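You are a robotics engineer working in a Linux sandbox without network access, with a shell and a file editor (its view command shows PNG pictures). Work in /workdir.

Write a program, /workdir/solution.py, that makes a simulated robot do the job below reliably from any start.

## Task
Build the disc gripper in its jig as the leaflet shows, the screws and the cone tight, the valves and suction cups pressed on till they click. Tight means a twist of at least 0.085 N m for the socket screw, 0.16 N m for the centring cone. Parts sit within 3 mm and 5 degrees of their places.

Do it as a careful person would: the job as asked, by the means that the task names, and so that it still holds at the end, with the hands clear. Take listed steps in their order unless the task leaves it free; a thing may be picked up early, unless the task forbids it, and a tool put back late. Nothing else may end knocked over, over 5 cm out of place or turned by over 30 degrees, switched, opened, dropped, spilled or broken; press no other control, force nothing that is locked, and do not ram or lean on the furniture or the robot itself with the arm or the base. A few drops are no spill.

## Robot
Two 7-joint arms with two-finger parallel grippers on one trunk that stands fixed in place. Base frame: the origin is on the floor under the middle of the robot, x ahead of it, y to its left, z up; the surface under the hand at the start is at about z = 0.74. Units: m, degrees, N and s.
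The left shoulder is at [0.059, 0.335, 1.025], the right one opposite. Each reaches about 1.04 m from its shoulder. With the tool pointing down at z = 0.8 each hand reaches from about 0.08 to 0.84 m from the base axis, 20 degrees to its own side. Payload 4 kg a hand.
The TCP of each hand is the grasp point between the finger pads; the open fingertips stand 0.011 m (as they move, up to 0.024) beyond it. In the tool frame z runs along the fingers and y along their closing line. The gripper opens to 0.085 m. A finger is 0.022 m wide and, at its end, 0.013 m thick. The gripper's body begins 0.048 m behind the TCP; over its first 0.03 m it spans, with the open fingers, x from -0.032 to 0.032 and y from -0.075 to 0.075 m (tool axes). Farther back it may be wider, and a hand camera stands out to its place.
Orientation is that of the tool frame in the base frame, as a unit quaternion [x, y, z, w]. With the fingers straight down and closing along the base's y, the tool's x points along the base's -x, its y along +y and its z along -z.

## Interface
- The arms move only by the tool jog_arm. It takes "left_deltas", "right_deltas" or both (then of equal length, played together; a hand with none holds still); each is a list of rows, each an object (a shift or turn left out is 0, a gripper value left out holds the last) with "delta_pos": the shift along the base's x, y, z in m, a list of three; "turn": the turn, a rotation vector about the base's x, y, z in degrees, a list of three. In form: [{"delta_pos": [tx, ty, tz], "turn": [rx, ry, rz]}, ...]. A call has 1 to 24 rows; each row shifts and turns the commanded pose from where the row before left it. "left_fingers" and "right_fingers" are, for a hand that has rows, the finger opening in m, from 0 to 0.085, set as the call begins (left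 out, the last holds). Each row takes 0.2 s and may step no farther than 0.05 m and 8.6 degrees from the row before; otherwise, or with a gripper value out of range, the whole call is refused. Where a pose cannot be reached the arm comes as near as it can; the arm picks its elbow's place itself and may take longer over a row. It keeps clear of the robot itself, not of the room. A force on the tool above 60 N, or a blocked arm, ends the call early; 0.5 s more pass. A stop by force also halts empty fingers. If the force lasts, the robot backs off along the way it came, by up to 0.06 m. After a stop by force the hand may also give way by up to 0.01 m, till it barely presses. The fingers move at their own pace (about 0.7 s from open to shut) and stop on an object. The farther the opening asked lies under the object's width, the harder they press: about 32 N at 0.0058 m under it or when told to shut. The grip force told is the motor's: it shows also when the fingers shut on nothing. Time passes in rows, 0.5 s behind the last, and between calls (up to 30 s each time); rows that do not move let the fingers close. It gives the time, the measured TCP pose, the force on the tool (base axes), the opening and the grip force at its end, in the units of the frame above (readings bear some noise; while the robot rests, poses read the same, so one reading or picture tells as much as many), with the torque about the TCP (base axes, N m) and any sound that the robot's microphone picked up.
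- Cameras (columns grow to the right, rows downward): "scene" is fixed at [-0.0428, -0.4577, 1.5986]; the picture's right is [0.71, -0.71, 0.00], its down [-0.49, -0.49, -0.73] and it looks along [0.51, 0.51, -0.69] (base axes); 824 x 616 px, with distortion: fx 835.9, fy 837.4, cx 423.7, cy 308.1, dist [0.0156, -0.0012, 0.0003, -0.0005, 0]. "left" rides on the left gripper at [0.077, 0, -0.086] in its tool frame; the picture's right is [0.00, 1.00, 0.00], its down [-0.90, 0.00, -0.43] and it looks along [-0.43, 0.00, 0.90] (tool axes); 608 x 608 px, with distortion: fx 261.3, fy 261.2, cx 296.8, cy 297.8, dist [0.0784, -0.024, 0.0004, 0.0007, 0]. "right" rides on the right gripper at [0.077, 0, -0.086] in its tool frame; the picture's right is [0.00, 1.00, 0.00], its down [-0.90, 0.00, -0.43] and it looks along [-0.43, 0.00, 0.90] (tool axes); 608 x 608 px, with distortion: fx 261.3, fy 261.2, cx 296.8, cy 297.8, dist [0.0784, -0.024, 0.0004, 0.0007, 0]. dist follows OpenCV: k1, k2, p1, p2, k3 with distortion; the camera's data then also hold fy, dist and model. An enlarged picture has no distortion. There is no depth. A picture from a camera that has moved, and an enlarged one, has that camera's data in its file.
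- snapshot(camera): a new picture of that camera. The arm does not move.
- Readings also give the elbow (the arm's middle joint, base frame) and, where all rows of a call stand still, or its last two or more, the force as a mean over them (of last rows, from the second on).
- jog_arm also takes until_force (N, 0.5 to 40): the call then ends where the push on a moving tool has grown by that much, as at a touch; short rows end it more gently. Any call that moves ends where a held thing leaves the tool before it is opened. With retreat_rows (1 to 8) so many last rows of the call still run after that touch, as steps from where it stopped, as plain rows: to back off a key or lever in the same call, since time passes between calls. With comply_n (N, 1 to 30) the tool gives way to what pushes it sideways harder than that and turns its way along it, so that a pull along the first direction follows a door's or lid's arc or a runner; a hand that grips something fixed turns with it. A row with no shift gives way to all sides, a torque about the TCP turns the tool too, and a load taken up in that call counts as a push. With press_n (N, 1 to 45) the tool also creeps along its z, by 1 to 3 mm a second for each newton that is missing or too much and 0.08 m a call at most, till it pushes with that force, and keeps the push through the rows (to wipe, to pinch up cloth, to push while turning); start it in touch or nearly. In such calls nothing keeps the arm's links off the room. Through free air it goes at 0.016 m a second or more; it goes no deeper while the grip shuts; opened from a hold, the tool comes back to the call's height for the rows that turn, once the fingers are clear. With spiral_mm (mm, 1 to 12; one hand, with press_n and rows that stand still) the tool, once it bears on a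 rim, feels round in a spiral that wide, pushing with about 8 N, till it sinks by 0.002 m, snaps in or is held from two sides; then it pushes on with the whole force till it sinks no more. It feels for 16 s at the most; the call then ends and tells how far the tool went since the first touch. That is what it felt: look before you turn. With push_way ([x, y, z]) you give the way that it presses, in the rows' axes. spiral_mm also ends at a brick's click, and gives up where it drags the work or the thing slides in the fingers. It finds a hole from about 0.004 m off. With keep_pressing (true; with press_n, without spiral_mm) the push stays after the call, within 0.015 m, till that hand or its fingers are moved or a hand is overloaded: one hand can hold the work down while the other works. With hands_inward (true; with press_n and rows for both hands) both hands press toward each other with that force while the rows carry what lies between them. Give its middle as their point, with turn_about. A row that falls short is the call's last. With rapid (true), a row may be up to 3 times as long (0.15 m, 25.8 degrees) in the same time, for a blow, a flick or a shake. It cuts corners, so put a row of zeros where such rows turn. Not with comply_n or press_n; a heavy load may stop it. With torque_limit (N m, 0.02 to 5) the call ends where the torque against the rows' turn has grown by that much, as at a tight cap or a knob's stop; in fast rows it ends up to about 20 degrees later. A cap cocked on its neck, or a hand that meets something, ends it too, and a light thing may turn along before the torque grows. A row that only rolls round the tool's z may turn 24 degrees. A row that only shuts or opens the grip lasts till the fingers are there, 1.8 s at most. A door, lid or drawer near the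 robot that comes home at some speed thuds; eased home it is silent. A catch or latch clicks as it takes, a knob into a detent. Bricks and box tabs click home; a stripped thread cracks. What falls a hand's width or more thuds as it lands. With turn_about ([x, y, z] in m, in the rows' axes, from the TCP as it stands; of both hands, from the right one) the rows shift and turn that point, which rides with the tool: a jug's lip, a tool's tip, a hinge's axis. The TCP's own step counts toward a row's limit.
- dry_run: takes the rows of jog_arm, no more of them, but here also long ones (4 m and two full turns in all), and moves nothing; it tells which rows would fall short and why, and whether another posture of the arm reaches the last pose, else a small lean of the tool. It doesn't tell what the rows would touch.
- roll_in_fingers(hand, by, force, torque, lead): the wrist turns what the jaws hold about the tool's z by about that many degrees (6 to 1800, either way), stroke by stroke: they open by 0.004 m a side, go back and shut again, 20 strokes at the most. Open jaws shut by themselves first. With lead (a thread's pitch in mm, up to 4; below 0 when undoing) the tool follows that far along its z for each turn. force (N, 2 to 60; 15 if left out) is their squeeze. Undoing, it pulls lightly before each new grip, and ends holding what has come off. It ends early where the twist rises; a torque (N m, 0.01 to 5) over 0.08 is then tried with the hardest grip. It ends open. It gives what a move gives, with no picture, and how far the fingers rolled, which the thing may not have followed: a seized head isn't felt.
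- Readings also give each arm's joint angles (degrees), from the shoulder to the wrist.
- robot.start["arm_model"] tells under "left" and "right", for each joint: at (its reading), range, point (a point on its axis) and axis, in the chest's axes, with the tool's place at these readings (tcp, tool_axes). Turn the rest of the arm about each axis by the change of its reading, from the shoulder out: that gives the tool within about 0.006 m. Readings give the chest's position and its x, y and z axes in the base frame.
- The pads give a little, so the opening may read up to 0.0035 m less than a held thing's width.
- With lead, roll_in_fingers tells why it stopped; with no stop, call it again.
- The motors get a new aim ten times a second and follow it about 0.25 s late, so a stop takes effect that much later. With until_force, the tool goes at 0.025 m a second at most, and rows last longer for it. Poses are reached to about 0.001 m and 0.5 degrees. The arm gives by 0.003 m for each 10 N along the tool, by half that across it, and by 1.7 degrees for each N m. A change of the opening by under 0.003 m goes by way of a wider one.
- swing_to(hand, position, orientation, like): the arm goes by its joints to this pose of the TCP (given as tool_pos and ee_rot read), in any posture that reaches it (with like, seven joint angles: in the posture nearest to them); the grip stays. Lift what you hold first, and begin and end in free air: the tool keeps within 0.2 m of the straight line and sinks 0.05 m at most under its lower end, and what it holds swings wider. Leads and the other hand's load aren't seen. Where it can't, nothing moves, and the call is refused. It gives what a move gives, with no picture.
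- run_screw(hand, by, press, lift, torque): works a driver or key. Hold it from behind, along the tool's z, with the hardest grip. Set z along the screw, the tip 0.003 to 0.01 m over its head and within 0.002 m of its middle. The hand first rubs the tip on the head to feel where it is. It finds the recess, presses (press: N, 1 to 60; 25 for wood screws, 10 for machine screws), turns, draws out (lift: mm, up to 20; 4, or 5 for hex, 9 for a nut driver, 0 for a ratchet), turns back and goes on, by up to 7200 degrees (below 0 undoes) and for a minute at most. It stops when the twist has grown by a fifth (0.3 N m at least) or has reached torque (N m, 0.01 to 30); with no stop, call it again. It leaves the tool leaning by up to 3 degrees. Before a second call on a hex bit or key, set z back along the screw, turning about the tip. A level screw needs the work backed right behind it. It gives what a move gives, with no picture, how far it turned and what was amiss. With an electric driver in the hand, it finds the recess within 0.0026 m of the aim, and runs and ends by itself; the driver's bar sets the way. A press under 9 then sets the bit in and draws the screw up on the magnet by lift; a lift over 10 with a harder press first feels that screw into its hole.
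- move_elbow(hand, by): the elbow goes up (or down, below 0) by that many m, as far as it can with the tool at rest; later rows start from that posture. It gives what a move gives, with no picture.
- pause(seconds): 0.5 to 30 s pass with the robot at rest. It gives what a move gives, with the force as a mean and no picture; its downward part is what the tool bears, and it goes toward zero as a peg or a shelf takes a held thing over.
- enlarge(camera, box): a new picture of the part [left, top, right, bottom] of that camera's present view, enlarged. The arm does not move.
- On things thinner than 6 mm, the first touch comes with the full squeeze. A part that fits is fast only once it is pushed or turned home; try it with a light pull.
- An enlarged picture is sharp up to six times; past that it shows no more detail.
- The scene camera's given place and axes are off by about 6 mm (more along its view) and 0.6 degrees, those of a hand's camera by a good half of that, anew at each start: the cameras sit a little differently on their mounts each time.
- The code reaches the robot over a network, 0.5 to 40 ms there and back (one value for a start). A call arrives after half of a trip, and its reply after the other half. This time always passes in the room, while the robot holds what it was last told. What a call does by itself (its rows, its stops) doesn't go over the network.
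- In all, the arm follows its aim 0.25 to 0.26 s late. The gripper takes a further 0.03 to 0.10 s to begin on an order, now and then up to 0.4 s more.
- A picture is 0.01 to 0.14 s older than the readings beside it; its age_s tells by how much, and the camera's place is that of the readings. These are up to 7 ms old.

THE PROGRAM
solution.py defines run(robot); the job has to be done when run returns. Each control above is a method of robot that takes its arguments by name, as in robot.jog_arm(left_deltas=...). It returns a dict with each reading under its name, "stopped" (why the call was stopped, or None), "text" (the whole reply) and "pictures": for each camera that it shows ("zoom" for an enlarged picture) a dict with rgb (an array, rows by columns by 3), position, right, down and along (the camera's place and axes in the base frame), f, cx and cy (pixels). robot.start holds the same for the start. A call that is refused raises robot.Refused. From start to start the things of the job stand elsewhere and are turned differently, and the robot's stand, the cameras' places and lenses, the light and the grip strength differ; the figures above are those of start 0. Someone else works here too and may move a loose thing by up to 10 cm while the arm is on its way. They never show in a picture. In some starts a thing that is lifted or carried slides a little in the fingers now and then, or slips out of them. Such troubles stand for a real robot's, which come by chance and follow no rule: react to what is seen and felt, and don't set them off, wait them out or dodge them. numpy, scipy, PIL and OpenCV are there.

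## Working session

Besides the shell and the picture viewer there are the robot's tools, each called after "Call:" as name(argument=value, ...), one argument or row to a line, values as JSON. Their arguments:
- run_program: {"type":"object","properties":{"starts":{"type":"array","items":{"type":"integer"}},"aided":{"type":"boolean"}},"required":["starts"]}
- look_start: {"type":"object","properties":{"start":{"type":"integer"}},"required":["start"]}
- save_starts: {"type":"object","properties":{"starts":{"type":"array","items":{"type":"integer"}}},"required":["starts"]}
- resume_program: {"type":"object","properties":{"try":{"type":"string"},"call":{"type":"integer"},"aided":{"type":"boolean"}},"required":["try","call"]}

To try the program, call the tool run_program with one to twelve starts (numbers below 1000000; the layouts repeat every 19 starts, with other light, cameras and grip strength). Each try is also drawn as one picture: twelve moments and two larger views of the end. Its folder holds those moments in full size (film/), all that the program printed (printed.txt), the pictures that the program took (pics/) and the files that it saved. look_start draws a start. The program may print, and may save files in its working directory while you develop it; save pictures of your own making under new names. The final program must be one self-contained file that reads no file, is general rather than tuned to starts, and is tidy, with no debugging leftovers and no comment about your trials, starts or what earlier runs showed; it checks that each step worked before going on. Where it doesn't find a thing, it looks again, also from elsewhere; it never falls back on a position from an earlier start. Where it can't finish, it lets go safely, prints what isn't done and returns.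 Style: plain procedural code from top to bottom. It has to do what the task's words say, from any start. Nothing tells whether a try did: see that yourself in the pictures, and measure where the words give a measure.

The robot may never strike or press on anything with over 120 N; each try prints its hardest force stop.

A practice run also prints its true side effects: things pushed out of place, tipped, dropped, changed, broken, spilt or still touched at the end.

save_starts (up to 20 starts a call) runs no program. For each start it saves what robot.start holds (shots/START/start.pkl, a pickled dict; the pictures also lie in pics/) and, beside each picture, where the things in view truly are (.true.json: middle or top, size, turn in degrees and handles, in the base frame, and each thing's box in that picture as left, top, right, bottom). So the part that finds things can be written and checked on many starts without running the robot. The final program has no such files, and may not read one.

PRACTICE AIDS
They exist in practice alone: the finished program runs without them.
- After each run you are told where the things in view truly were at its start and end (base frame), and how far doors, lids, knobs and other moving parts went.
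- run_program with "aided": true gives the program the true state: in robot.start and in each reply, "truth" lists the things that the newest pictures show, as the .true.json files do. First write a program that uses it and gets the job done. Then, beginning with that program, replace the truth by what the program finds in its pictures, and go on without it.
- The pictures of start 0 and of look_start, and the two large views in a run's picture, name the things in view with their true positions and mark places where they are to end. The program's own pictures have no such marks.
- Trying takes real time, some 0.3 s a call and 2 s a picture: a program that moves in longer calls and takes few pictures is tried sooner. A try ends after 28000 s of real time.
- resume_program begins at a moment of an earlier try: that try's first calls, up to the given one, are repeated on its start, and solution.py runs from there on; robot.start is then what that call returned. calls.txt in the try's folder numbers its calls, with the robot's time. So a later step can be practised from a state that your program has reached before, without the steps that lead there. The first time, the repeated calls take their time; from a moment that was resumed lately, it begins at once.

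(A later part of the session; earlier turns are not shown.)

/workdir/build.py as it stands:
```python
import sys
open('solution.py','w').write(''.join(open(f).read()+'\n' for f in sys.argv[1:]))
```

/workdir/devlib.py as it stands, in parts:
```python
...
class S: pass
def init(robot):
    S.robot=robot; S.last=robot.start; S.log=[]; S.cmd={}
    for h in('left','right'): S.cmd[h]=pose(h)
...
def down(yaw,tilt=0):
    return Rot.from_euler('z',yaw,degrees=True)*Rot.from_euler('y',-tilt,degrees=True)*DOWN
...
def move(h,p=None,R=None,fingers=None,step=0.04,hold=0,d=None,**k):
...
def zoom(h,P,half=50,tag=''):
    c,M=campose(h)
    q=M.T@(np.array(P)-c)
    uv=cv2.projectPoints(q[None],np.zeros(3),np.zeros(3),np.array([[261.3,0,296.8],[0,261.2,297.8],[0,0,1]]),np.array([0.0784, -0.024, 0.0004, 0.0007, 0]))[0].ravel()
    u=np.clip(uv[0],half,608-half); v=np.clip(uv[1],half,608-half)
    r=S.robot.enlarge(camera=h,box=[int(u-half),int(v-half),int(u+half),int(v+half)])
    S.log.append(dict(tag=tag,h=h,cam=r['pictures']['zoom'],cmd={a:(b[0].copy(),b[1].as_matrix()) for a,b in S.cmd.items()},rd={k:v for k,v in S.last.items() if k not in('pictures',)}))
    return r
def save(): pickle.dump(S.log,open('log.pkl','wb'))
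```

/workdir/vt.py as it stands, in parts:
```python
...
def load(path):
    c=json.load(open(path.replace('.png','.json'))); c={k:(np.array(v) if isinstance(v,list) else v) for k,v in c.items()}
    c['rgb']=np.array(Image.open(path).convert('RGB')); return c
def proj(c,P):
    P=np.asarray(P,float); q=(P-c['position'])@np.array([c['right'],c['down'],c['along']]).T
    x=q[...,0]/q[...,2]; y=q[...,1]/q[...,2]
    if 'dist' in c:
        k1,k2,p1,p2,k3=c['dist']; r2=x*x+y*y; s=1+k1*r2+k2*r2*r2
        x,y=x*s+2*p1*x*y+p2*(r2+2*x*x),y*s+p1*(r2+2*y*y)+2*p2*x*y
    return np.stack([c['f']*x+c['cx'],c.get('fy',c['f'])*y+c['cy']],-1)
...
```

```bash
cd /workdir; cat > ml.py <<'E'
import sys,pickle,re,cv2,numpy as np
from PIL import Image
L=pickle.load(open(sys.argv[1]+'/log.pkl','rb')); pat=sys.argv[2]; cols=int(sys.argv[3]); w=int(sys.argv[4])
ims=[]
for e in L:
    if re.search(pat,e['tag']):
        im=cv2.resize(e['cam']['rgb'],(w,w),interpolation=cv2.INTER_AREA); cv2.putText(im,e['tag'],(3,14),0,0.45,(255,255,0),1); ims.append(im)
while len(ims)%cols: ims.append(ims[0]*0)
Image.fromarray(np.vstack([np.hstack(ims[i:i+cols]) for i in range(0,len(ims),cols)])).save('/tmp/a.png')
E
head -8 runs/007_start10/printed.txt | cut -c1-150; python3 ml.py runs/007_start10 'hand|own' 5 380; cp /tmp/a.png /tmp/b.png;  python3 ml.py runs/007_start10 'pre|held|side0' 6 300
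```

```text
 13.7 [ 451.3  239.5 1113.7] F [-0.2, 0.3, 0.5] T [0.01, -0.01, 0.01] open 0.0852 0.0 None []
[-35.9, 24.2, -13.9, 98.1, -51.5, 92.0, -53.1]
 16.2 [450.4 -50.7 979. ] F [0.1, 0.4, 0.3] T [0.03, 0.01, 0.02] open 0.085 0.1 None ["right joints allow a turn about the tool's z of: [360.0, -80.0]
 20.1 [450.7 -51.2 981. ] F [0.3, -0.3, -0.1] T [0.03, -0.01, 0.01] open 0.085 0.0 None ["right joints allow a turn about the tool's z of: [280.0, -17
 22.3 [450.7 -51.2 981. ] F [-0.9, 0.7, 0.4] T [0.01, -0.02, 0.01] open 0.04 0.0 None ["right joints allow a turn about the tool's z of: [280.0, -170.
 24.3 [450.7 -51.2 981. ] F [0.0, 0.2, 0.1] T [0.02, -0.03, 0.0] open 0.0148 0.1 None ["right joints allow a turn about the tool's z of: [280.0, -170.
 26.3 [450.7 -51.2 981. ] F [0.3, 0.4, -0.3] T [-0.01, -0.03, -0.02] open 0.0001 31.1 None ["right joints allow a turn about the tool's z of: [280.0, 
valve 35.8 [397.5   5.1 764.4] F [0.7, 0.1, -0.1] T [-0.01, 0.02, 0.0] open 0.0147 39.0 None ["right joints allow a turn about the tool's z of: [360.0
```

View /tmp/b.png

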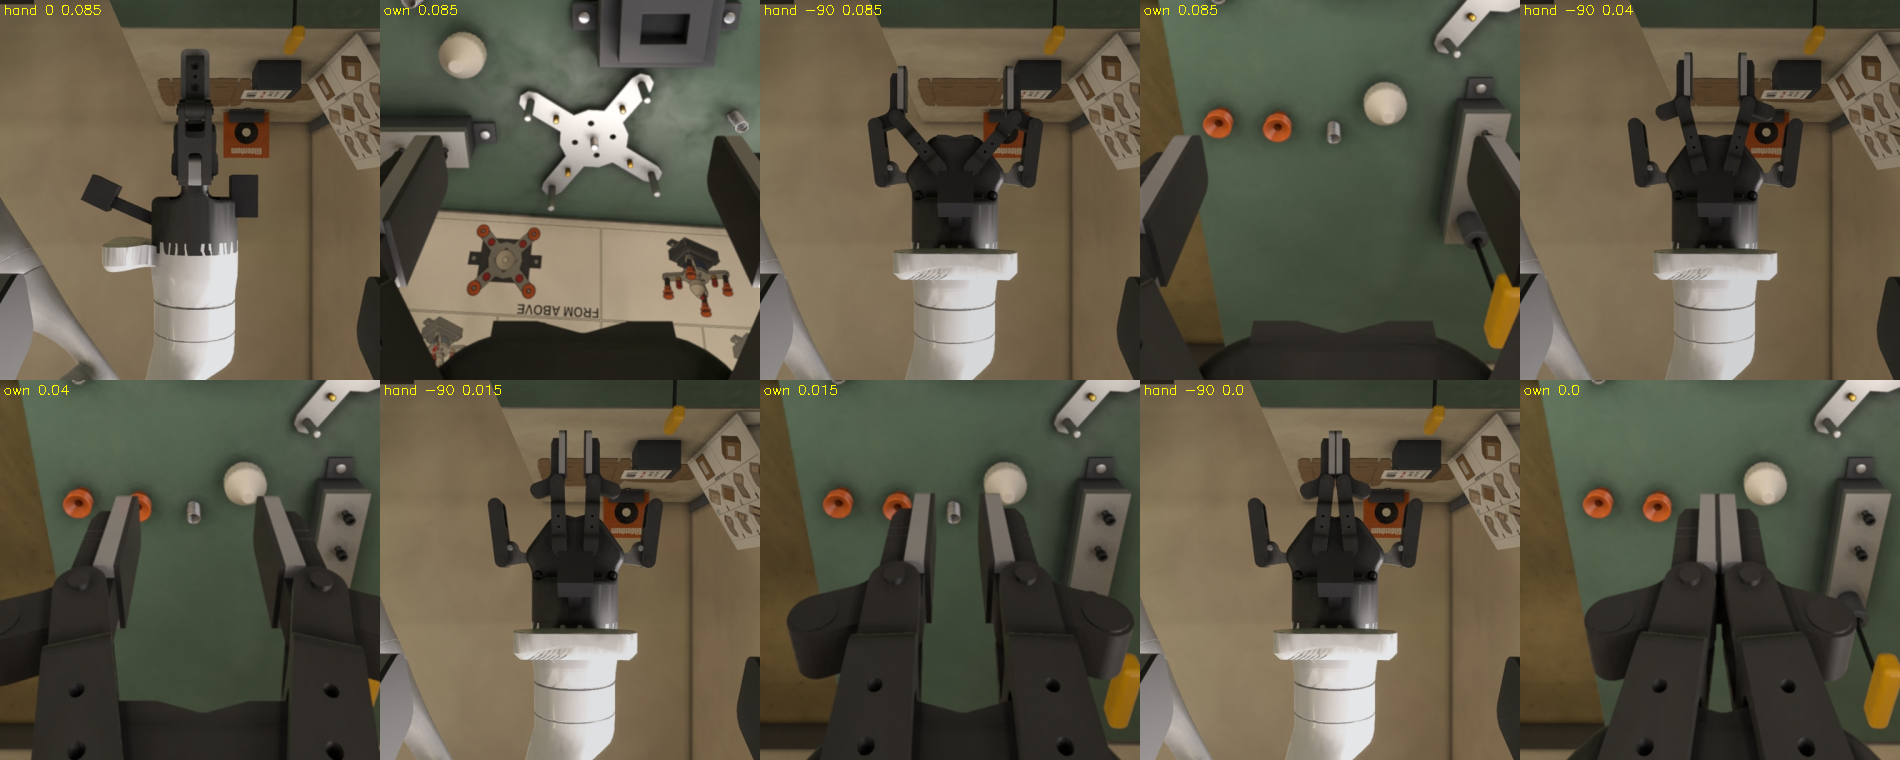

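View /tmp/a.png

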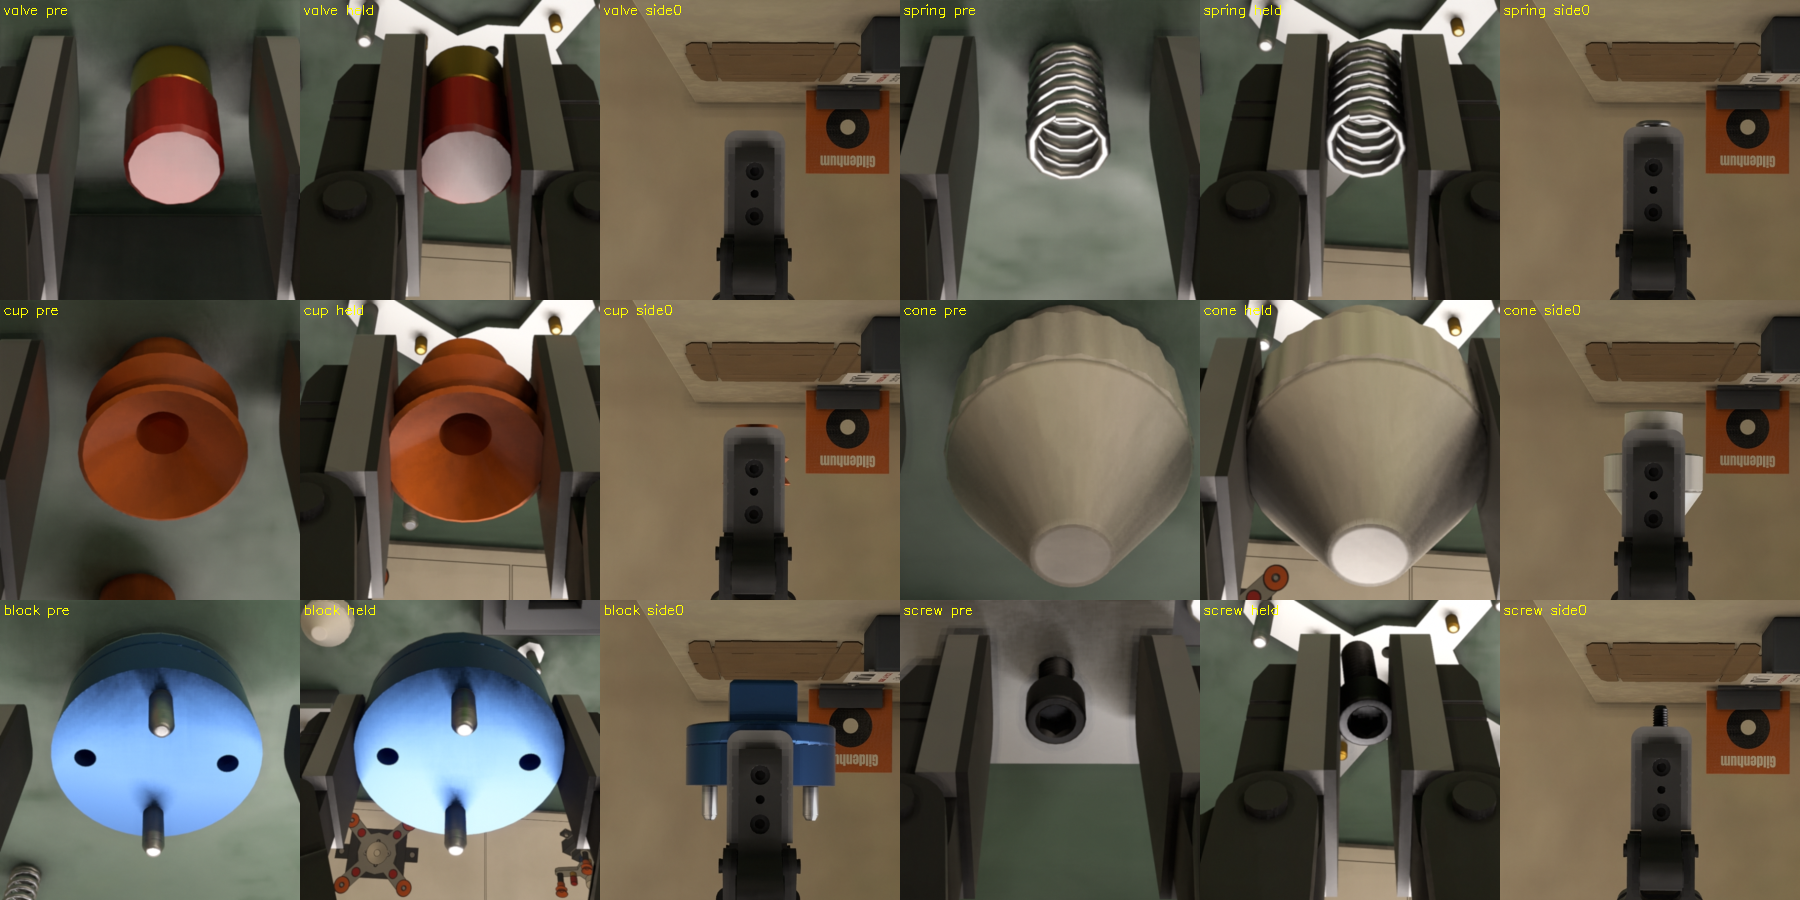

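```bash
cd /workdir; python3 - <<'E'
from vt import *
L=pickle.load(open('runs/007_start10/log.pkl','rb'))
def side(e,x0,x1,z0,z1,res,grid):
    c=e['cam']; p=e['cmd']['right'][0]
    U,V=np.meshgrid(np.arange(x0,x1,res),np.arange(z1,z0,-res))
    P=np.stack([p[0]+U/1000,p[1]+U*0,p[2]+V/1000],-1)
    uv=proj(c,P).astype(np.float32); im=cv2.remap(c['rgb'],uv[...,0],uv[...,1],cv2.INTER_CUBIC)
    im=(255*(im/255.)**0.6).astype(np.uint8)
    for g in range(-400,400,grid):
        k=int(round((g-x0)/res))
        if 0<=k<im.shape[1]: im[::4,k]=(255,255,0) if g else (255,0,0)
        k=int(round((z1-g)/res))
        if 0<=k<im.shape[0]: im[k,::4]=(255,255,0) if g else (255,0,0); cv2.putText(im,str(g),(0,k),0,0.35,(0,0,0))
    return im
T={e['tag']:e for e in L}
a=[side(T[n+' side90'],-20,20,-40,20,0.1,5) for n in['valve','spring','cup','cone']]
b=[side(T['screw side90'],-20,20,-40,20,0.1,5),side(T['block side90'],-30,30,-45,15,0.1,5),side(T['block side0'],-30,30,-45,15,0.1,5)]
Image.fromarray(np.vstack([np.hstack(a),np.hstack(b)])).save('/tmp/a.png')
Image.fromarray(np.hstack([side(T[t],-120,100,-40,240,0.5,20) for t in['hand 0 0.085','hand -90 0.085','hand -90 0.04','hand -90 0.015']])).save('/tmp/b.png')
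E
```

```text
(no output)
```

View /tmp/a.png

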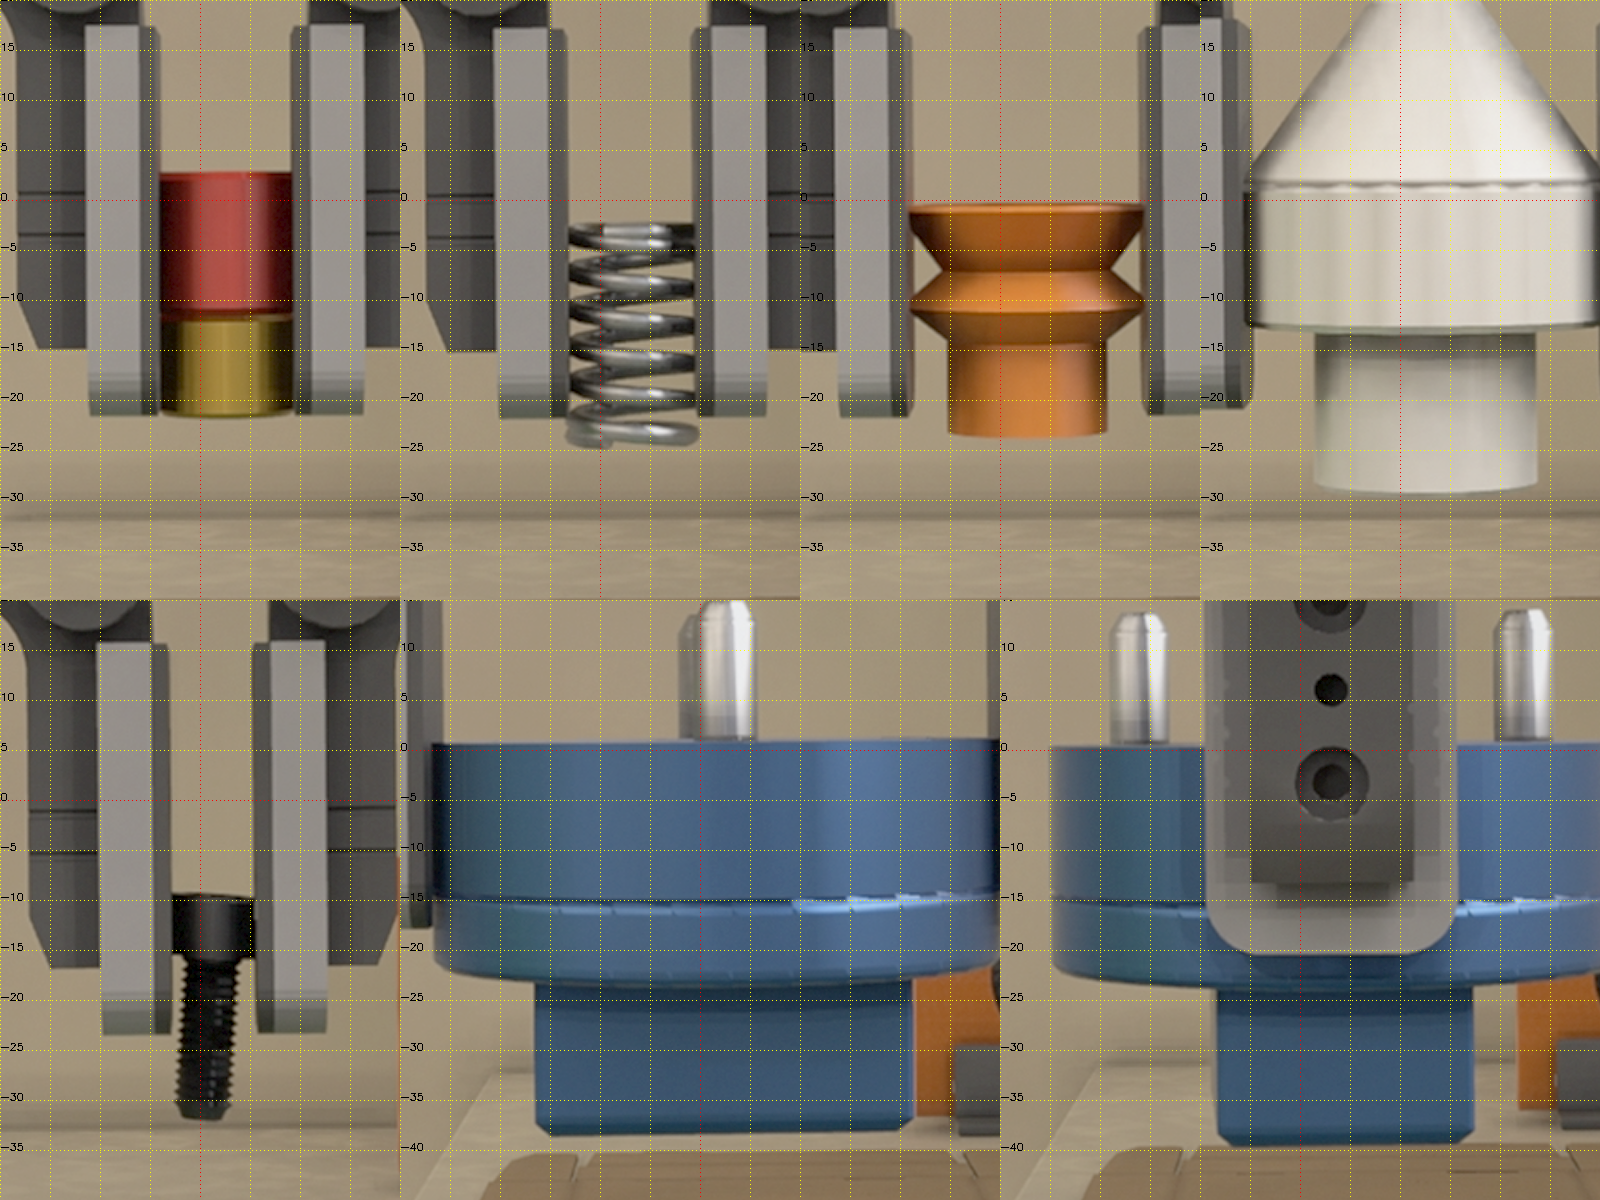

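View /tmp/b.png

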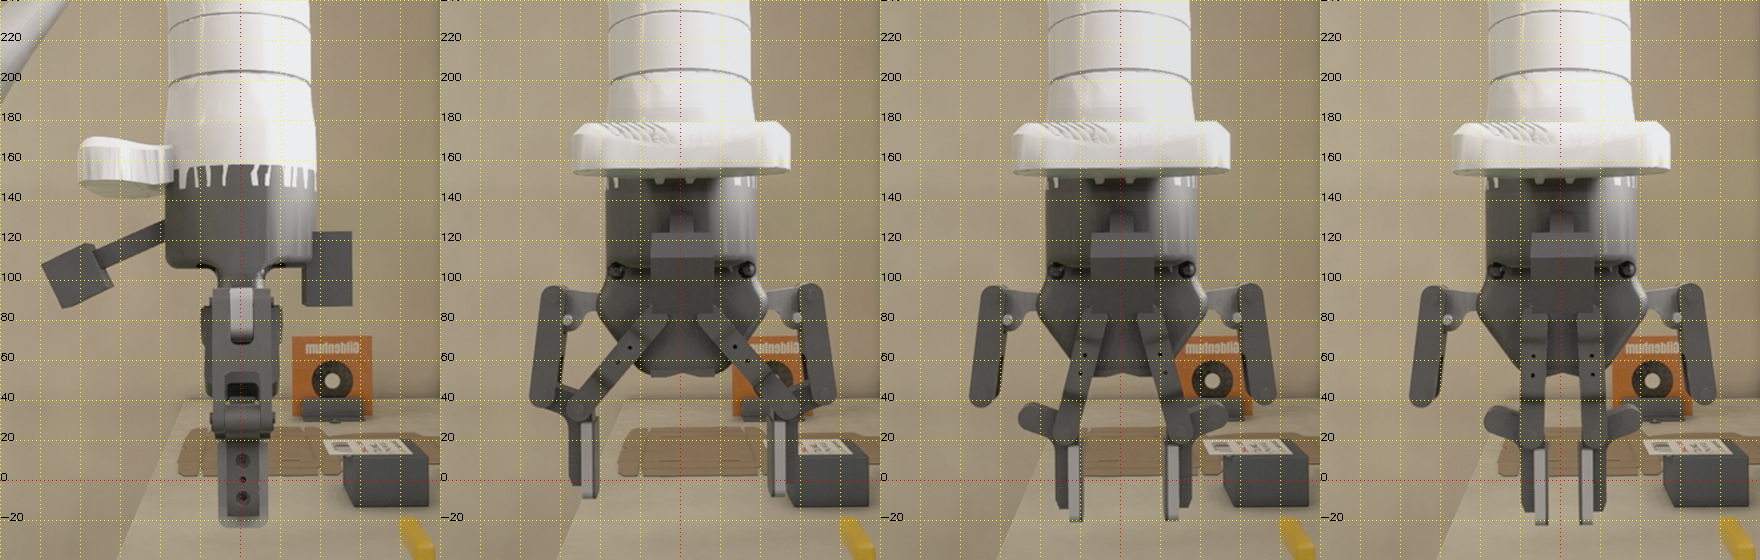

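```bash
cd /workdir
cat > e1.py <<'E'
def look(h,P,yaw,dist=0.16,tilt=0,half=55,off=0.0,tag=''):
    R=down(yaw,tilt); M=R.as_matrix()
    d=np.array([-.43+off,0,.903]); d/=np.linalg.norm(d)
    p=np.array(P)-M@(np.array([0.077,0,-0.086])+d*dist)
    move(h,p,R,hold=2)
    zoom(h,P,half,tag)
def tile(h,box,tag):
    r=S.robot.enlarge(camera=h,box=box)
    S.log.append(dict(tag=tag,h=h,cam=r['pictures']['zoom'],cmd={a:(b[0].copy(),b[1].as_matrix()) for a,b in S.cmd.items()},rd={k:v for k,v in S.last.items() if k not in('pictures',)}))
def run(robot):
    init(robot)
    T=robot.start['truth']
    sc=max([t['centre'] for t in T if t['name']=='socket screw'],key=lambda c:c[1])
    jig=np.array([sc[0]-0.118,sc[1]+0.19,0.772])
    move('right',[0.4,-0.5,1.11],down(-25))
    for h,s in(('left',1),('right',-1)):
        for y in(0.48,0.28,0.09):
            R=down(s*(15 if y>0.4 else 0))
            move(h,np.array([0.47,s*y,1.2])-R.apply([0.077,0,-0.086]),R,hold=2)
            tile(h,[197,0,397,200],'survey'); tile(h,[197,150,397,350],'survey')
        for yaw,dist,tilt,off in[(0,0.24,0,0.1),(0,0.19,20,0),(60,0.17,0,0),(120,0.2,-15,0),(180,0.17,0,0),(240,0.19,0,0.1)]:
            look(h,jig,s*yaw,dist,tilt,half=int(0.075/dist*261),off=off,tag='jig')
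        move(h,d=[0,0,0.06])
        move(h,[0.45,s*0.25,0.97],down(s*120)); move(h,[0.45,s*0.25,0.97],down(0))
        if h=='right':
            look(h,[sc[0],sc[1]-0.06,0.80],0,0.27,0,half=130,off=0.1,tag='rack')
            look(h,[sc[0],sc[1]-0.08,0.82],-40,0.25,20,half=120,tag='rack')
            look(h,[sc[0],sc[1]-0.08,0.82],-90,0.27,0,half=120,tag='rack')
            move(h,[0.45,s*0.25,0.97],down(0))
        done=set()
        for t in T:
            c=np.array(t['centre'])
            if t['name'] in done or c[1]*s<0 or np.hypot(c[0]-0.06,c[1]-s*0.33)>0.68: continue
            done.add(t['name'])
            az=np.degrees(np.arctan2(c[1]-s*0.33,c[0]-0.06))
            look(h,c,az+s*20,0.24,0,half=130 if 'plate' in t['name'] else 60,off=0.12,tag='part '+t['name']); S.log[-1]['truth']=t
        move(h,[0.4,s*0.5,1.11],down(s*25))
    S.log[0]['all']=T
    save()
E
python3 build.py devlib.py e1.py
```

```text
(no output)
```

Call:
run_program(
  starts=[0,2,5,9,10,16,23,26],
  aided=true,
)

```text
start 0: the program ran to its end; ended at 93 s after 76 calls; force stops 0; side effects: none; picture: runs/008_start0/film.png
truly, at the start (base frame, m): wrist block middle [0.47, 0.121, 0.765], turned -127.0 degrees; cross plate middle [0.603, 0.336, 0.759], turned -65.0 degrees; coil spring middle [0.561, -0.187, 0.751], turned -10.0 degrees; coil spring middle [0.35, -0.256, 0.751], turned -157.0 degrees; coil spring middle [0.601, -0.078, 0.751], turned 79.0 degrees; coil spring middle [0.649, -0.153, 0.751], turned -12.0 degrees; socket screw middle [0.588, -0.17, 0.775], turned -90.0 degrees; socket screw middle [0.588, -0.21, 0.775], turned -90.0 degrees; centring cone middle [0.42, 0.384, 0.764], turned 123.0 degrees; red air valve middle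 [0.547, 0.186, 0.752], turned 161.0 degrees; red air valve middle [0.389, 0.22, 0.752], turned 163.0 degrees; red air valve middle [0.372, 0.478, 0.752], turned -36.0 degrees; red air valve middle [0.58, -0.004, 0.752], turned -48.0 degrees; suction cup middle [0.593, 0.197, 0.751], turned -33.0 degrees; suction cup middle [0.651, -0.09, 0.751], turned 74.0 degrees; suction cup middle [0.62, 0.037, 0.751], turned 99.0 degrees
truly, at the end (base frame, m): wrist block middle [0.47, 0.121, 0.765], turned -127.0 degrees; cross plate middle [0.603, 0.336, 0.759], turned -65.0 degrees; coil spring middle [0.561, -0.187, 0.751], turned -10.0 degrees; coil spring middle [0.35, -0.256, 0.751], turned -157.0 degrees; coil spring middle [0.601, -0.078, 0.751], turned 79.0 degrees; coil spring middle [0.649, -0.153, 0.751], turned -12.0 degrees; socket screw middle [0.588, -0.17, 0.775], turned -90.0 degrees; socket screw middle [0.588, -0.21, 0.775], turned -90.0 degrees; centring cone middle [0.42, 0.384, 0.764], turned 123.0 degrees; red air valve middle [0.547, 0.186, 0.752], turned 161.0 degrees; red air valve middle [0.389, 0.22, 0.752], turned 163.0 degrees; red air valve middle [0.372, 0.478, 0.752], turned -36.0 degrees; red air valve middle [0.58, -0.004, 0.752], turned -48.0 degrees; suction cup middle [0.593, 0.197, 0.751], turned -33.0 degrees; suction cup middle [0.651, -0.09, 0.751], turned 74.0 degrees; suction cup middle [0.62, 0.037, 0.751], turned 99.0 degrees

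start 2: the program ran to its end; ended at 87 s after 74 calls; force stops 0; side effects: none; picture: runs/008_start2/film.png
truly, at the start (base frame, m): wrist block middle [0.379, 0.034, 0.765], turned 84.0 degrees; cross plate middle [0.471, 0.168, 0.759], turned 1.0 degrees; coil spring middle [0.342, -0.072, 0.751], turned -77.0 degrees; coil spring middle [0.626, -0.078, 0.751], turned -41.0 degrees; coil spring middle [0.587, -0.197, 0.751], turned 79.0 degrees; coil spring middle [0.44, -0.533, 0.751], turned -53.0 degrees; socket screw middle [0.588, -0.32, 0.775], turned -90.0 degrees; socket screw middle [0.588, -0.36, 0.775], turned -90.0 degrees; centring cone middle [0.351, -0.211, 0.764], turned -59.0 degrees; red air valve middle [0.532, -0.033, 0.752], turned 64.0 degrees; red air valve middle [0.368, 0.279, 0.752], turned -144.0 degrees; red air valve middle [0.516, -0.09, 0.752], turned -133.0 degrees; red air valve middle [0.445, -0.005, 0.752], turned 37.0 degrees; suction cup middle [0.444, -0.244, 0.751], turned 89.0 degrees; suction cup middle [0.39, -0.401, 0.751], turned -94.0 degrees; suction cup middle [0.607, -0.143, 0.751], turned 139.0 degrees
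truly, at the end (base frame, m): wrist block middle [0.379, 0.034, 0.765], turned 84.0 degrees; cross plate middle [0.471, 0.168, 0.759], turned 1.0 degrees; coil spring middle [0.342, -0.072, 0.751], turned -77.0 degrees; coil spring middle [0.626, -0.078, 0.751], turned -41.0 degrees; coil spring middle [0.587, -0.197, 0.751], turned 79.0 degrees; coil spring middle [0.44, -0.533, 0.751], turned -53.0 degrees; socket screw middle [0.588, -0.32, 0.775], turned -90.0 degrees; socket screw middle [0.588, -0.36, 0.775], turned -90.0 degrees; centring cone middle [0.351, -0.211, 0.764], turned -59.0 degrees; red air valve middle [0.532, -0.033, 0.752], turned 64.0 degrees; red air valve middle [0.368, 0.279, 0.752], turned -144.0 degrees; red air valve middle [0.516, -0.09, 0.752], turned -133.0 degrees; red air valve middle [0.445, -0.005, 0.752], turned 37.0 degrees; suction cup middle [0.444, -0.244, 0.751], turned 89.0 degrees; suction cup middle [0.39, -0.401, 0.751], turned -94.0 degrees; suction cup middle [0.607, -0.143, 0.751], turned 139.0 degrees

start 5: the program ran to its end; ended at 97 s after 74 calls; force stops 0; side effects: none; picture: runs/008_start5/film.png
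truly, at the start (base frame, m): wrist block middle [0.73, 0.129, 0.765], turned -156.0 degrees; cross plate middle [0.638, 0.529, 0.759], turned 73.0 degrees; coil spring middle [0.455, 0.158, 0.751], turned 55.0 degrees; coil spring middle [0.527, 0.037, 0.751], turned -4.0 degrees; coil spring middle [0.498, -0.03, 0.751], turned 139.0 degrees; coil spring middle [0.546, -0.03, 0.751], turned 108.0 degrees; socket screw middle [0.688, -0.07, 0.775], turned -90.0 degrees; socket screw middle [0.688, -0.11, 0.775], turned -90.0 degrees; centring cone middle [0.674, 0.265, 0.764], turned 103.0 degrees; red air valve middle [0.544, 0.336, 0.752], turned 94.0 degrees; red air valve middle [0.444, 0.443, 0.752], turned 40.0 degrees; red air valve middle [0.556, 0.254, 0.752], turned -82.0 degrees; red air valve middle [0.518, 0.1, 0.752], turned 116.0 degrees; suction cup middle [0.673, 0.048, 0.751], turned -25.0 degrees; suction cup middle [0.464, 0.115, 0.751], turned 129.0 degrees; suction cup middle [0.514, -0.232, 0.751], turned -125.0 degrees
truly, at the end (base frame, m): wrist block middle [0.73, 0.129, 0.765], turned -156.0 degrees; cross plate middle [0.638, 0.529, 0.759], turned 73.0 degrees; coil spring middle [0.455, 0.158, 0.751], turned 55.0 degrees; coil spring middle [0.527, 0.037, 0.751], turned -4.0 degrees; coil spring middle [0.498, -0.03, 0.751], turned 139.0 degrees; coil spring middle [0.546, -0.03, 0.751], turned 108.0 degrees; socket screw middle [0.688, -0.07, 0.775], turned -90.0 degrees; socket screw middle [0.688, -0.11, 0.775], turned -90.0 degrees; centring cone middle [0.674, 0.265, 0.764], turned 103.0 degrees; red air valve middle [0.544, 0.336, 0.752], turned 94.0 degrees; red air valve middle [0.444, 0.443, 0.752], turned 40.0 degrees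; red air valve middle [0.556, 0.254, 0.752], turned -82.0 degrees; red air valve middle [0.518, 0.1, 0.752], turned 116.0 degrees; suction cup middle [0.673, 0.048, 0.751], turned -25.0 degrees; suction cup middle [0.464, 0.115, 0.751], turned 129.0 degrees; suction cup middle [0.514, -0.232, 0.751], turned -125.0 degrees

start 9: the program ran to its end; ended at 91 s after 72 calls; force stops 0; side effects: none; picture: runs/008_start9/film.png
truly, at the start (base frame, m): wrist block middle [0.47, 0.16, 0.765], turned -58.0 degrees; cross plate middle [0.6, 0.16, 0.759], turned -175.0 degrees; coil spring middle [0.513, -0.075, 0.751], turned -128.0 degrees; coil spring middle [0.779, -0.054, 0.751], turned -105.0 degrees; coil spring middle [0.461, -0.269, 0.751], turned -101.0 degrees; coil spring middle [0.728, -0.072, 0.751], turned -91.0 degrees; socket screw middle [0.688, -0.22, 0.775], turned -90.0 degrees; socket screw middle [0.688, -0.26, 0.775], turned -90.0 degrees; centring cone middle [0.531, -0.192, 0.764], turned -137.0 degrees; red air valve middle [0.459, 0.28, 0.752], turned -74.0 degrees; red air valve middle [0.606, 0.436, 0.752], turned 7.0 degrees; red air valve middle [0.504, 0.339, 0.752], turned 69.0 degrees; red air valve middle [0.648, 0.301, 0.752], turned -165.0 degrees; suction cup middle [0.635, -0.091, 0.751], turned 93.0 degrees; suction cup middle [0.729, -0.127, 0.751], turned 7.0 degrees; suction cup middle [0.462, -0.06, 0.751], turned 105.0 degrees
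truly, at the end (base frame, m): wrist block middle [0.47, 0.16, 0.765], turned -58.0 degrees; cross plate middle [0.6, 0.16, 0.759], turned -175.0 degrees; coil spring middle [0.513, -0.075, 0.751], turned -128.0 degrees; coil spring middle [0.779, -0.054, 0.751], turned -105.0 degrees; coil spring middle [0.461, -0.269, 0.751], turned -101.0 degrees; coil spring middle [0.728, -0.072, 0.751], turned -91.0 degrees; socket screw middle [0.688, -0.22, 0.775], turned -90.0 degrees; socket screw middle [0.688, -0.26, 0.775], turned -90.0 degrees; centring cone middle [0.531, -0.192, 0.764], turned -137.0 degrees; red air valve middle [0.459, 0.28, 0.752], turned -74.0 degrees; red air valve middle [0.606, 0.436, 0.752], turned 7.0 degrees; red air valve middle [0.504, 0.339, 0.752], turned 69.0 degrees; red air valve middle [0.648, 0.301, 0.752], turned -165.0 degrees; suction cup middle [0.635, -0.091, 0.751], turned 93.0 degrees; suction cup middle [0.729, -0.127, 0.751], turned 7.0 degrees; suction cup middle [0.462, -0.06, 0.751], turned 105.0 degrees

start 10: the program ran to its end; ended at 91 s after 76 calls; force stops 0; side effects: none; picture: runs/008_start10/film.png
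truly, at the start (base frame, m): wrist block middle [0.476, 0.162, 0.765], turned -93.0 degrees; cross plate middle [0.592, -0.03, 0.759], turned 10.0 degrees; coil spring middle [0.379, 0.167, 0.751], turned 126.0 degrees; coil spring middle [0.569, 0.106, 0.751], turned 91.0 degrees; coil spring middle [0.45, -0.183, 0.751], turned 14.0 degrees; coil spring middle [0.357, -0.048, 0.751], turned -161.0 degrees; socket screw middle [0.588, -0.17, 0.775], turned -90.0 degrees; socket screw middle [0.588, -0.21, 0.775], turned -90.0 degrees; centring cone middle [0.497, -0.145, 0.764], turned 86.0 degrees; red air valve middle [0.442, 0.311, 0.752], turned -28.0 degrees; red air valve middle [0.398, 0.005, 0.752], turned -98.0 degrees; red air valve middle [0.511, 0.254, 0.752], turned 5.0 degrees; red air valve middle [0.315, 0.116, 0.752], turned 109.0 degrees; suction cup middle [0.341, -0.169, 0.751], turned -125.0 degrees; suction cup middle [0.39, 0.089, 0.751], turned -171.0 degrees; suction cup middle [0.397, -0.174, 0.751], turned -63.0 degrees
truly, at the end (base frame, m): wrist block middle [0.476, 0.162, 0.765], turned -93.0 degrees; cross plate middle [0.592, -0.03, 0.759], turned 10.0 degrees; coil spring middle [0.379, 0.167, 0.751], turned 126.0 degrees; coil spring middle [0.569, 0.106, 0.751], turned 91.0 degrees; coil spring middle [0.45, -0.183, 0.751], turned 14.0 degrees; coil spring middle [0.357, -0.048, 0.751], turned -161.0 degrees; socket screw middle [0.588, -0.17, 0.775], turned -90.0 degrees; socket screw middle [0.588, -0.21, 0.775], turned -90.0 degrees; centring cone middle [0.497, -0.145, 0.764], turned 86.0 degrees; red air valve middle [0.442, 0.311, 0.752], turned -28.0 degrees; red air valve middle [0.398, 0.005, 0.752], turned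 -98.0 degrees; red air valve middle [0.511, 0.254, 0.752], turned 5.0 degrees; red air valve middle [0.315, 0.116, 0.752], turned 109.0 degrees; suction cup middle [0.341, -0.169, 0.751], turned -125.0 degrees; suction cup middle [0.39, 0.089, 0.751], turned -171.0 degrees; suction cup middle [0.397, -0.174, 0.751], turned -63.0 degrees

start 16: the program ran to its end; ended at 87 s after 72 calls; force stops 0; side effects: none; picture: runs/008_start16/film.png
truly, at the start (base frame, m): wrist block middle [0.629, 0.179, 0.765], turned -174.0 degrees; cross plate middle [0.78, 0.321, 0.759], turned -85.0 degrees; coil spring middle [0.657, 0.123, 0.751], turned -124.0 degrees; coil spring middle [0.717, -0.071, 0.751], turned 53.0 degrees; coil spring middle [0.786, -0.041, 0.751], turned 56.0 degrees; coil spring middle [0.593, -0.26, 0.751], turned 166.0 degrees; socket screw middle [0.738, -0.17, 0.775], turned -90.0 degrees; socket screw middle [0.738, -0.21, 0.775], turned -90.0 degrees; centring cone middle [0.642, 0.282, 0.764], turned -11.0 degrees; red air valve middle [0.52, 0.522, 0.752], turned 158.0 degrees; red air valve middle [0.65, 0.44, 0.752], turned 155.0 degrees; red air valve middle [0.717, 0.062, 0.752], turned -82.0 degrees; red air valve middle [0.604, 0.401, 0.752], turned -154.0 degrees; suction cup middle [0.729, 0.186, 0.751], turned -20.0 degrees; suction cup middle [0.667, 0.078, 0.751], turned 110.0 degrees; suction cup middle [0.602, -0.111, 0.751], turned 95.0 degrees
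truly, at the end (base frame, m): wrist block middle [0.629, 0.179, 0.765], turned -174.0 degrees; cross plate middle [0.78, 0.321, 0.759], turned -85.0 degrees; coil spring middle [0.657, 0.123, 0.751], turned -124.0 degrees; coil spring middle [0.717, -0.071, 0.751], turned 53.0 degrees; coil spring middle [0.786, -0.041, 0.751], turned 56.0 degrees; coil spring middle [0.593, -0.26, 0.751], turned 166.0 degrees; socket screw middle [0.738, -0.17, 0.775], turned -90.0 degrees; socket screw middle [0.738, -0.21, 0.775], turned -90.0 degrees; centring cone middle [0.642, 0.282, 0.764], turned -11.0 degrees; red air valve middle [0.52, 0.522, 0.752], turned 158.0 degrees; red air valve middle [0.65, 0.44, 0.752], turned 155.0 degrees; red air valve middle [0.717, 0.062, 0.752], turned -82.0 degrees; red air valve middle [0.604, 0.401, 0.752], turned -154.0 degrees; suction cup middle [0.729, 0.186, 0.751], turned -20.0 degrees; suction cup middle [0.667, 0.078, 0.751], turned 110.0 degrees; suction cup middle [0.602, -0.111, 0.751], turned 95.0 degrees

start 23: the program ran to its end; ended at 89 s after 70 calls; force stops 0; side effects: none; picture: runs/008_start23/film.png
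truly, at the start (base frame, m): wrist block middle [0.411, 0.077, 0.765], turned -28.0 degrees; cross plate middle [0.623, 0.282, 0.759], turned -56.0 degrees; coil spring middle [0.681, -0.063, 0.751], turned -60.0 degrees; coil spring middle [0.476, -0.101, 0.751], turned 105.0 degrees; coil spring middle [0.442, -0.216, 0.751], turned 129.0 degrees; coil spring middle [0.435, -0.14, 0.751], turned -48.0 degrees; socket screw middle [0.638, -0.12, 0.775], turned -90.0 degrees; socket screw middle [0.638, -0.16, 0.775], turned -90.0 degrees; centring cone middle [0.693, 0.039, 0.764], turned 132.0 degrees; red air valve middle [0.474, 0.321, 0.752], turned -25.0 degrees; red air valve middle [0.6, 0.414, 0.752], turned 132.0 degrees; red air valve middle [0.416, 0.254, 0.752], turned 92.0 degrees; red air valve middle [0.582, 0.152, 0.752], turned 89.0 degrees; suction cup middle [0.701, -0.209, 0.751], turned 1.0 degrees; suction cup middle [0.527, -0.235, 0.751], turned 34.0 degrees; suction cup middle [0.385, -0.186, 0.751], turned -137.0 degrees
truly, at the end (base frame, m): wrist block middle [0.411, 0.077, 0.765], turned -28.0 degrees; cross plate middle [0.623, 0.282, 0.759], turned -56.0 degrees; coil spring middle [0.681, -0.063, 0.751], turned -60.0 degrees; coil spring middle [0.476, -0.101, 0.751], turned 105.0 degrees; coil spring middle [0.442, -0.216, 0.751], turned 129.0 degrees; coil spring middle [0.435, -0.14, 0.751], turned -48.0 degrees; socket screw middle [0.638, -0.12, 0.775], turned -90.0 degrees; socket screw middle [0.638, -0.16, 0.775], turned -90.0 degrees; centring cone middle [0.693, 0.039, 0.764], turned 132.0 degrees; red air valve middle [0.474, 0.321, 0.752], turned -25.0 degrees; red air valve middle [0.6, 0.414, 0.752], turned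 132.0 degrees; red air valve middle [0.416, 0.254, 0.752], turned 92.0 degrees; red air valve middle [0.582, 0.152, 0.752], turned 89.0 degrees; suction cup middle [0.701, -0.209, 0.751], turned 1.0 degrees; suction cup middle [0.527, -0.235, 0.751], turned 34.0 degrees; suction cup middle [0.385, -0.186, 0.751], turned -137.0 degrees

start 26: the program ran to its end; ended at 87 s after 70 calls; force stops 0; side effects: none; picture: runs/008_start26/film.png
truly, at the start (base frame, m): wrist block middle [0.606, 0.345, 0.765], turned -121.0 degrees; cross plate middle [0.765, -0.036, 0.759], turned 1.0 degrees; coil spring middle [0.569, -0.184, 0.751], turned 152.0 degrees; coil spring middle [0.577, -0.503, 0.751], turned 171.0 degrees; coil spring middle [0.485, -0.054, 0.751], turned 125.0 degrees; coil spring middle [0.542, -0.133, 0.751], turned 138.0 degrees; socket screw middle [0.738, -0.27, 0.775], turned -90.0 degrees; socket screw middle [0.738, -0.31, 0.775], turned -90.0 degrees; centring cone middle [0.691, 0.101, 0.764], turned -142.0 degrees; red air valve middle [0.487, 0.237, 0.752], turned -90.0 degrees; red air valve middle [0.74, 0.094, 0.752], turned 5.0 degrees; red air valve middle [0.615, 0.098, 0.752], turned -98.0 degrees; red air valve middle [0.588, 0.264, 0.752], turned 24.0 degrees; suction cup middle [0.532, -0.293, 0.751], turned -23.0 degrees; suction cup middle [0.735, -0.199, 0.751], turned -128.0 degrees; suction cup middle [0.585, -0.406, 0.751], turned 30.0 degrees
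truly, at the end (base frame, m): wrist block middle [0.606, 0.345, 0.765], turned -121.0 degrees; cross plate middle [0.765, -0.036, 0.759], turned 1.0 degrees; coil spring middle [0.569, -0.184, 0.751], turned 152.0 degrees; coil spring middle [0.577, -0.503, 0.751], turned 171.0 degrees; coil spring middle [0.485, -0.054, 0.751], turned 125.0 degrees; coil spring middle [0.542, -0.133, 0.751], turned 138.0 degrees; socket screw middle [0.738, -0.27, 0.775], turned -90.0 degrees; socket screw middle [0.738, -0.31, 0.775], turned -90.0 degrees; centring cone middle [0.691, 0.101, 0.764], turned -142.0 degrees; red air valve middle [0.487, 0.237, 0.752], turned -90.0 degrees; red air valve middle [0.74, 0.094, 0.752], turned 5.0 degrees; red air valve middle [0.615, 0.098, 0.752], turned -98.0 degrees; red air valve middle [0.588, 0.264, 0.752], turned 24.0 degrees; suction cup middle [0.532, -0.293, 0.751], turned -23.0 degrees; suction cup middle [0.735, -0.199, 0.751], turned -128.0 degrees; suction cup middle [0.585, -0.406, 0.751], turned 30.0 degrees
```

```bash
cd /workdir; ls runs; du -sh runs; df -h . | tail -1
```

```text
002_start8
003_start8
004_start10
005_start10
006_start10
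007_start10
008_start0
008_start10
008_start16
008_start2
008_start23
008_start26
008_start5
008_start9
598M	runs
/dev/vda        252G  2.1G   80G   3% /
```

```bash
cd /workdir
python3 ml.py runs/008_start26 'survey|rack' 5 380
```

```text
(no output)
```

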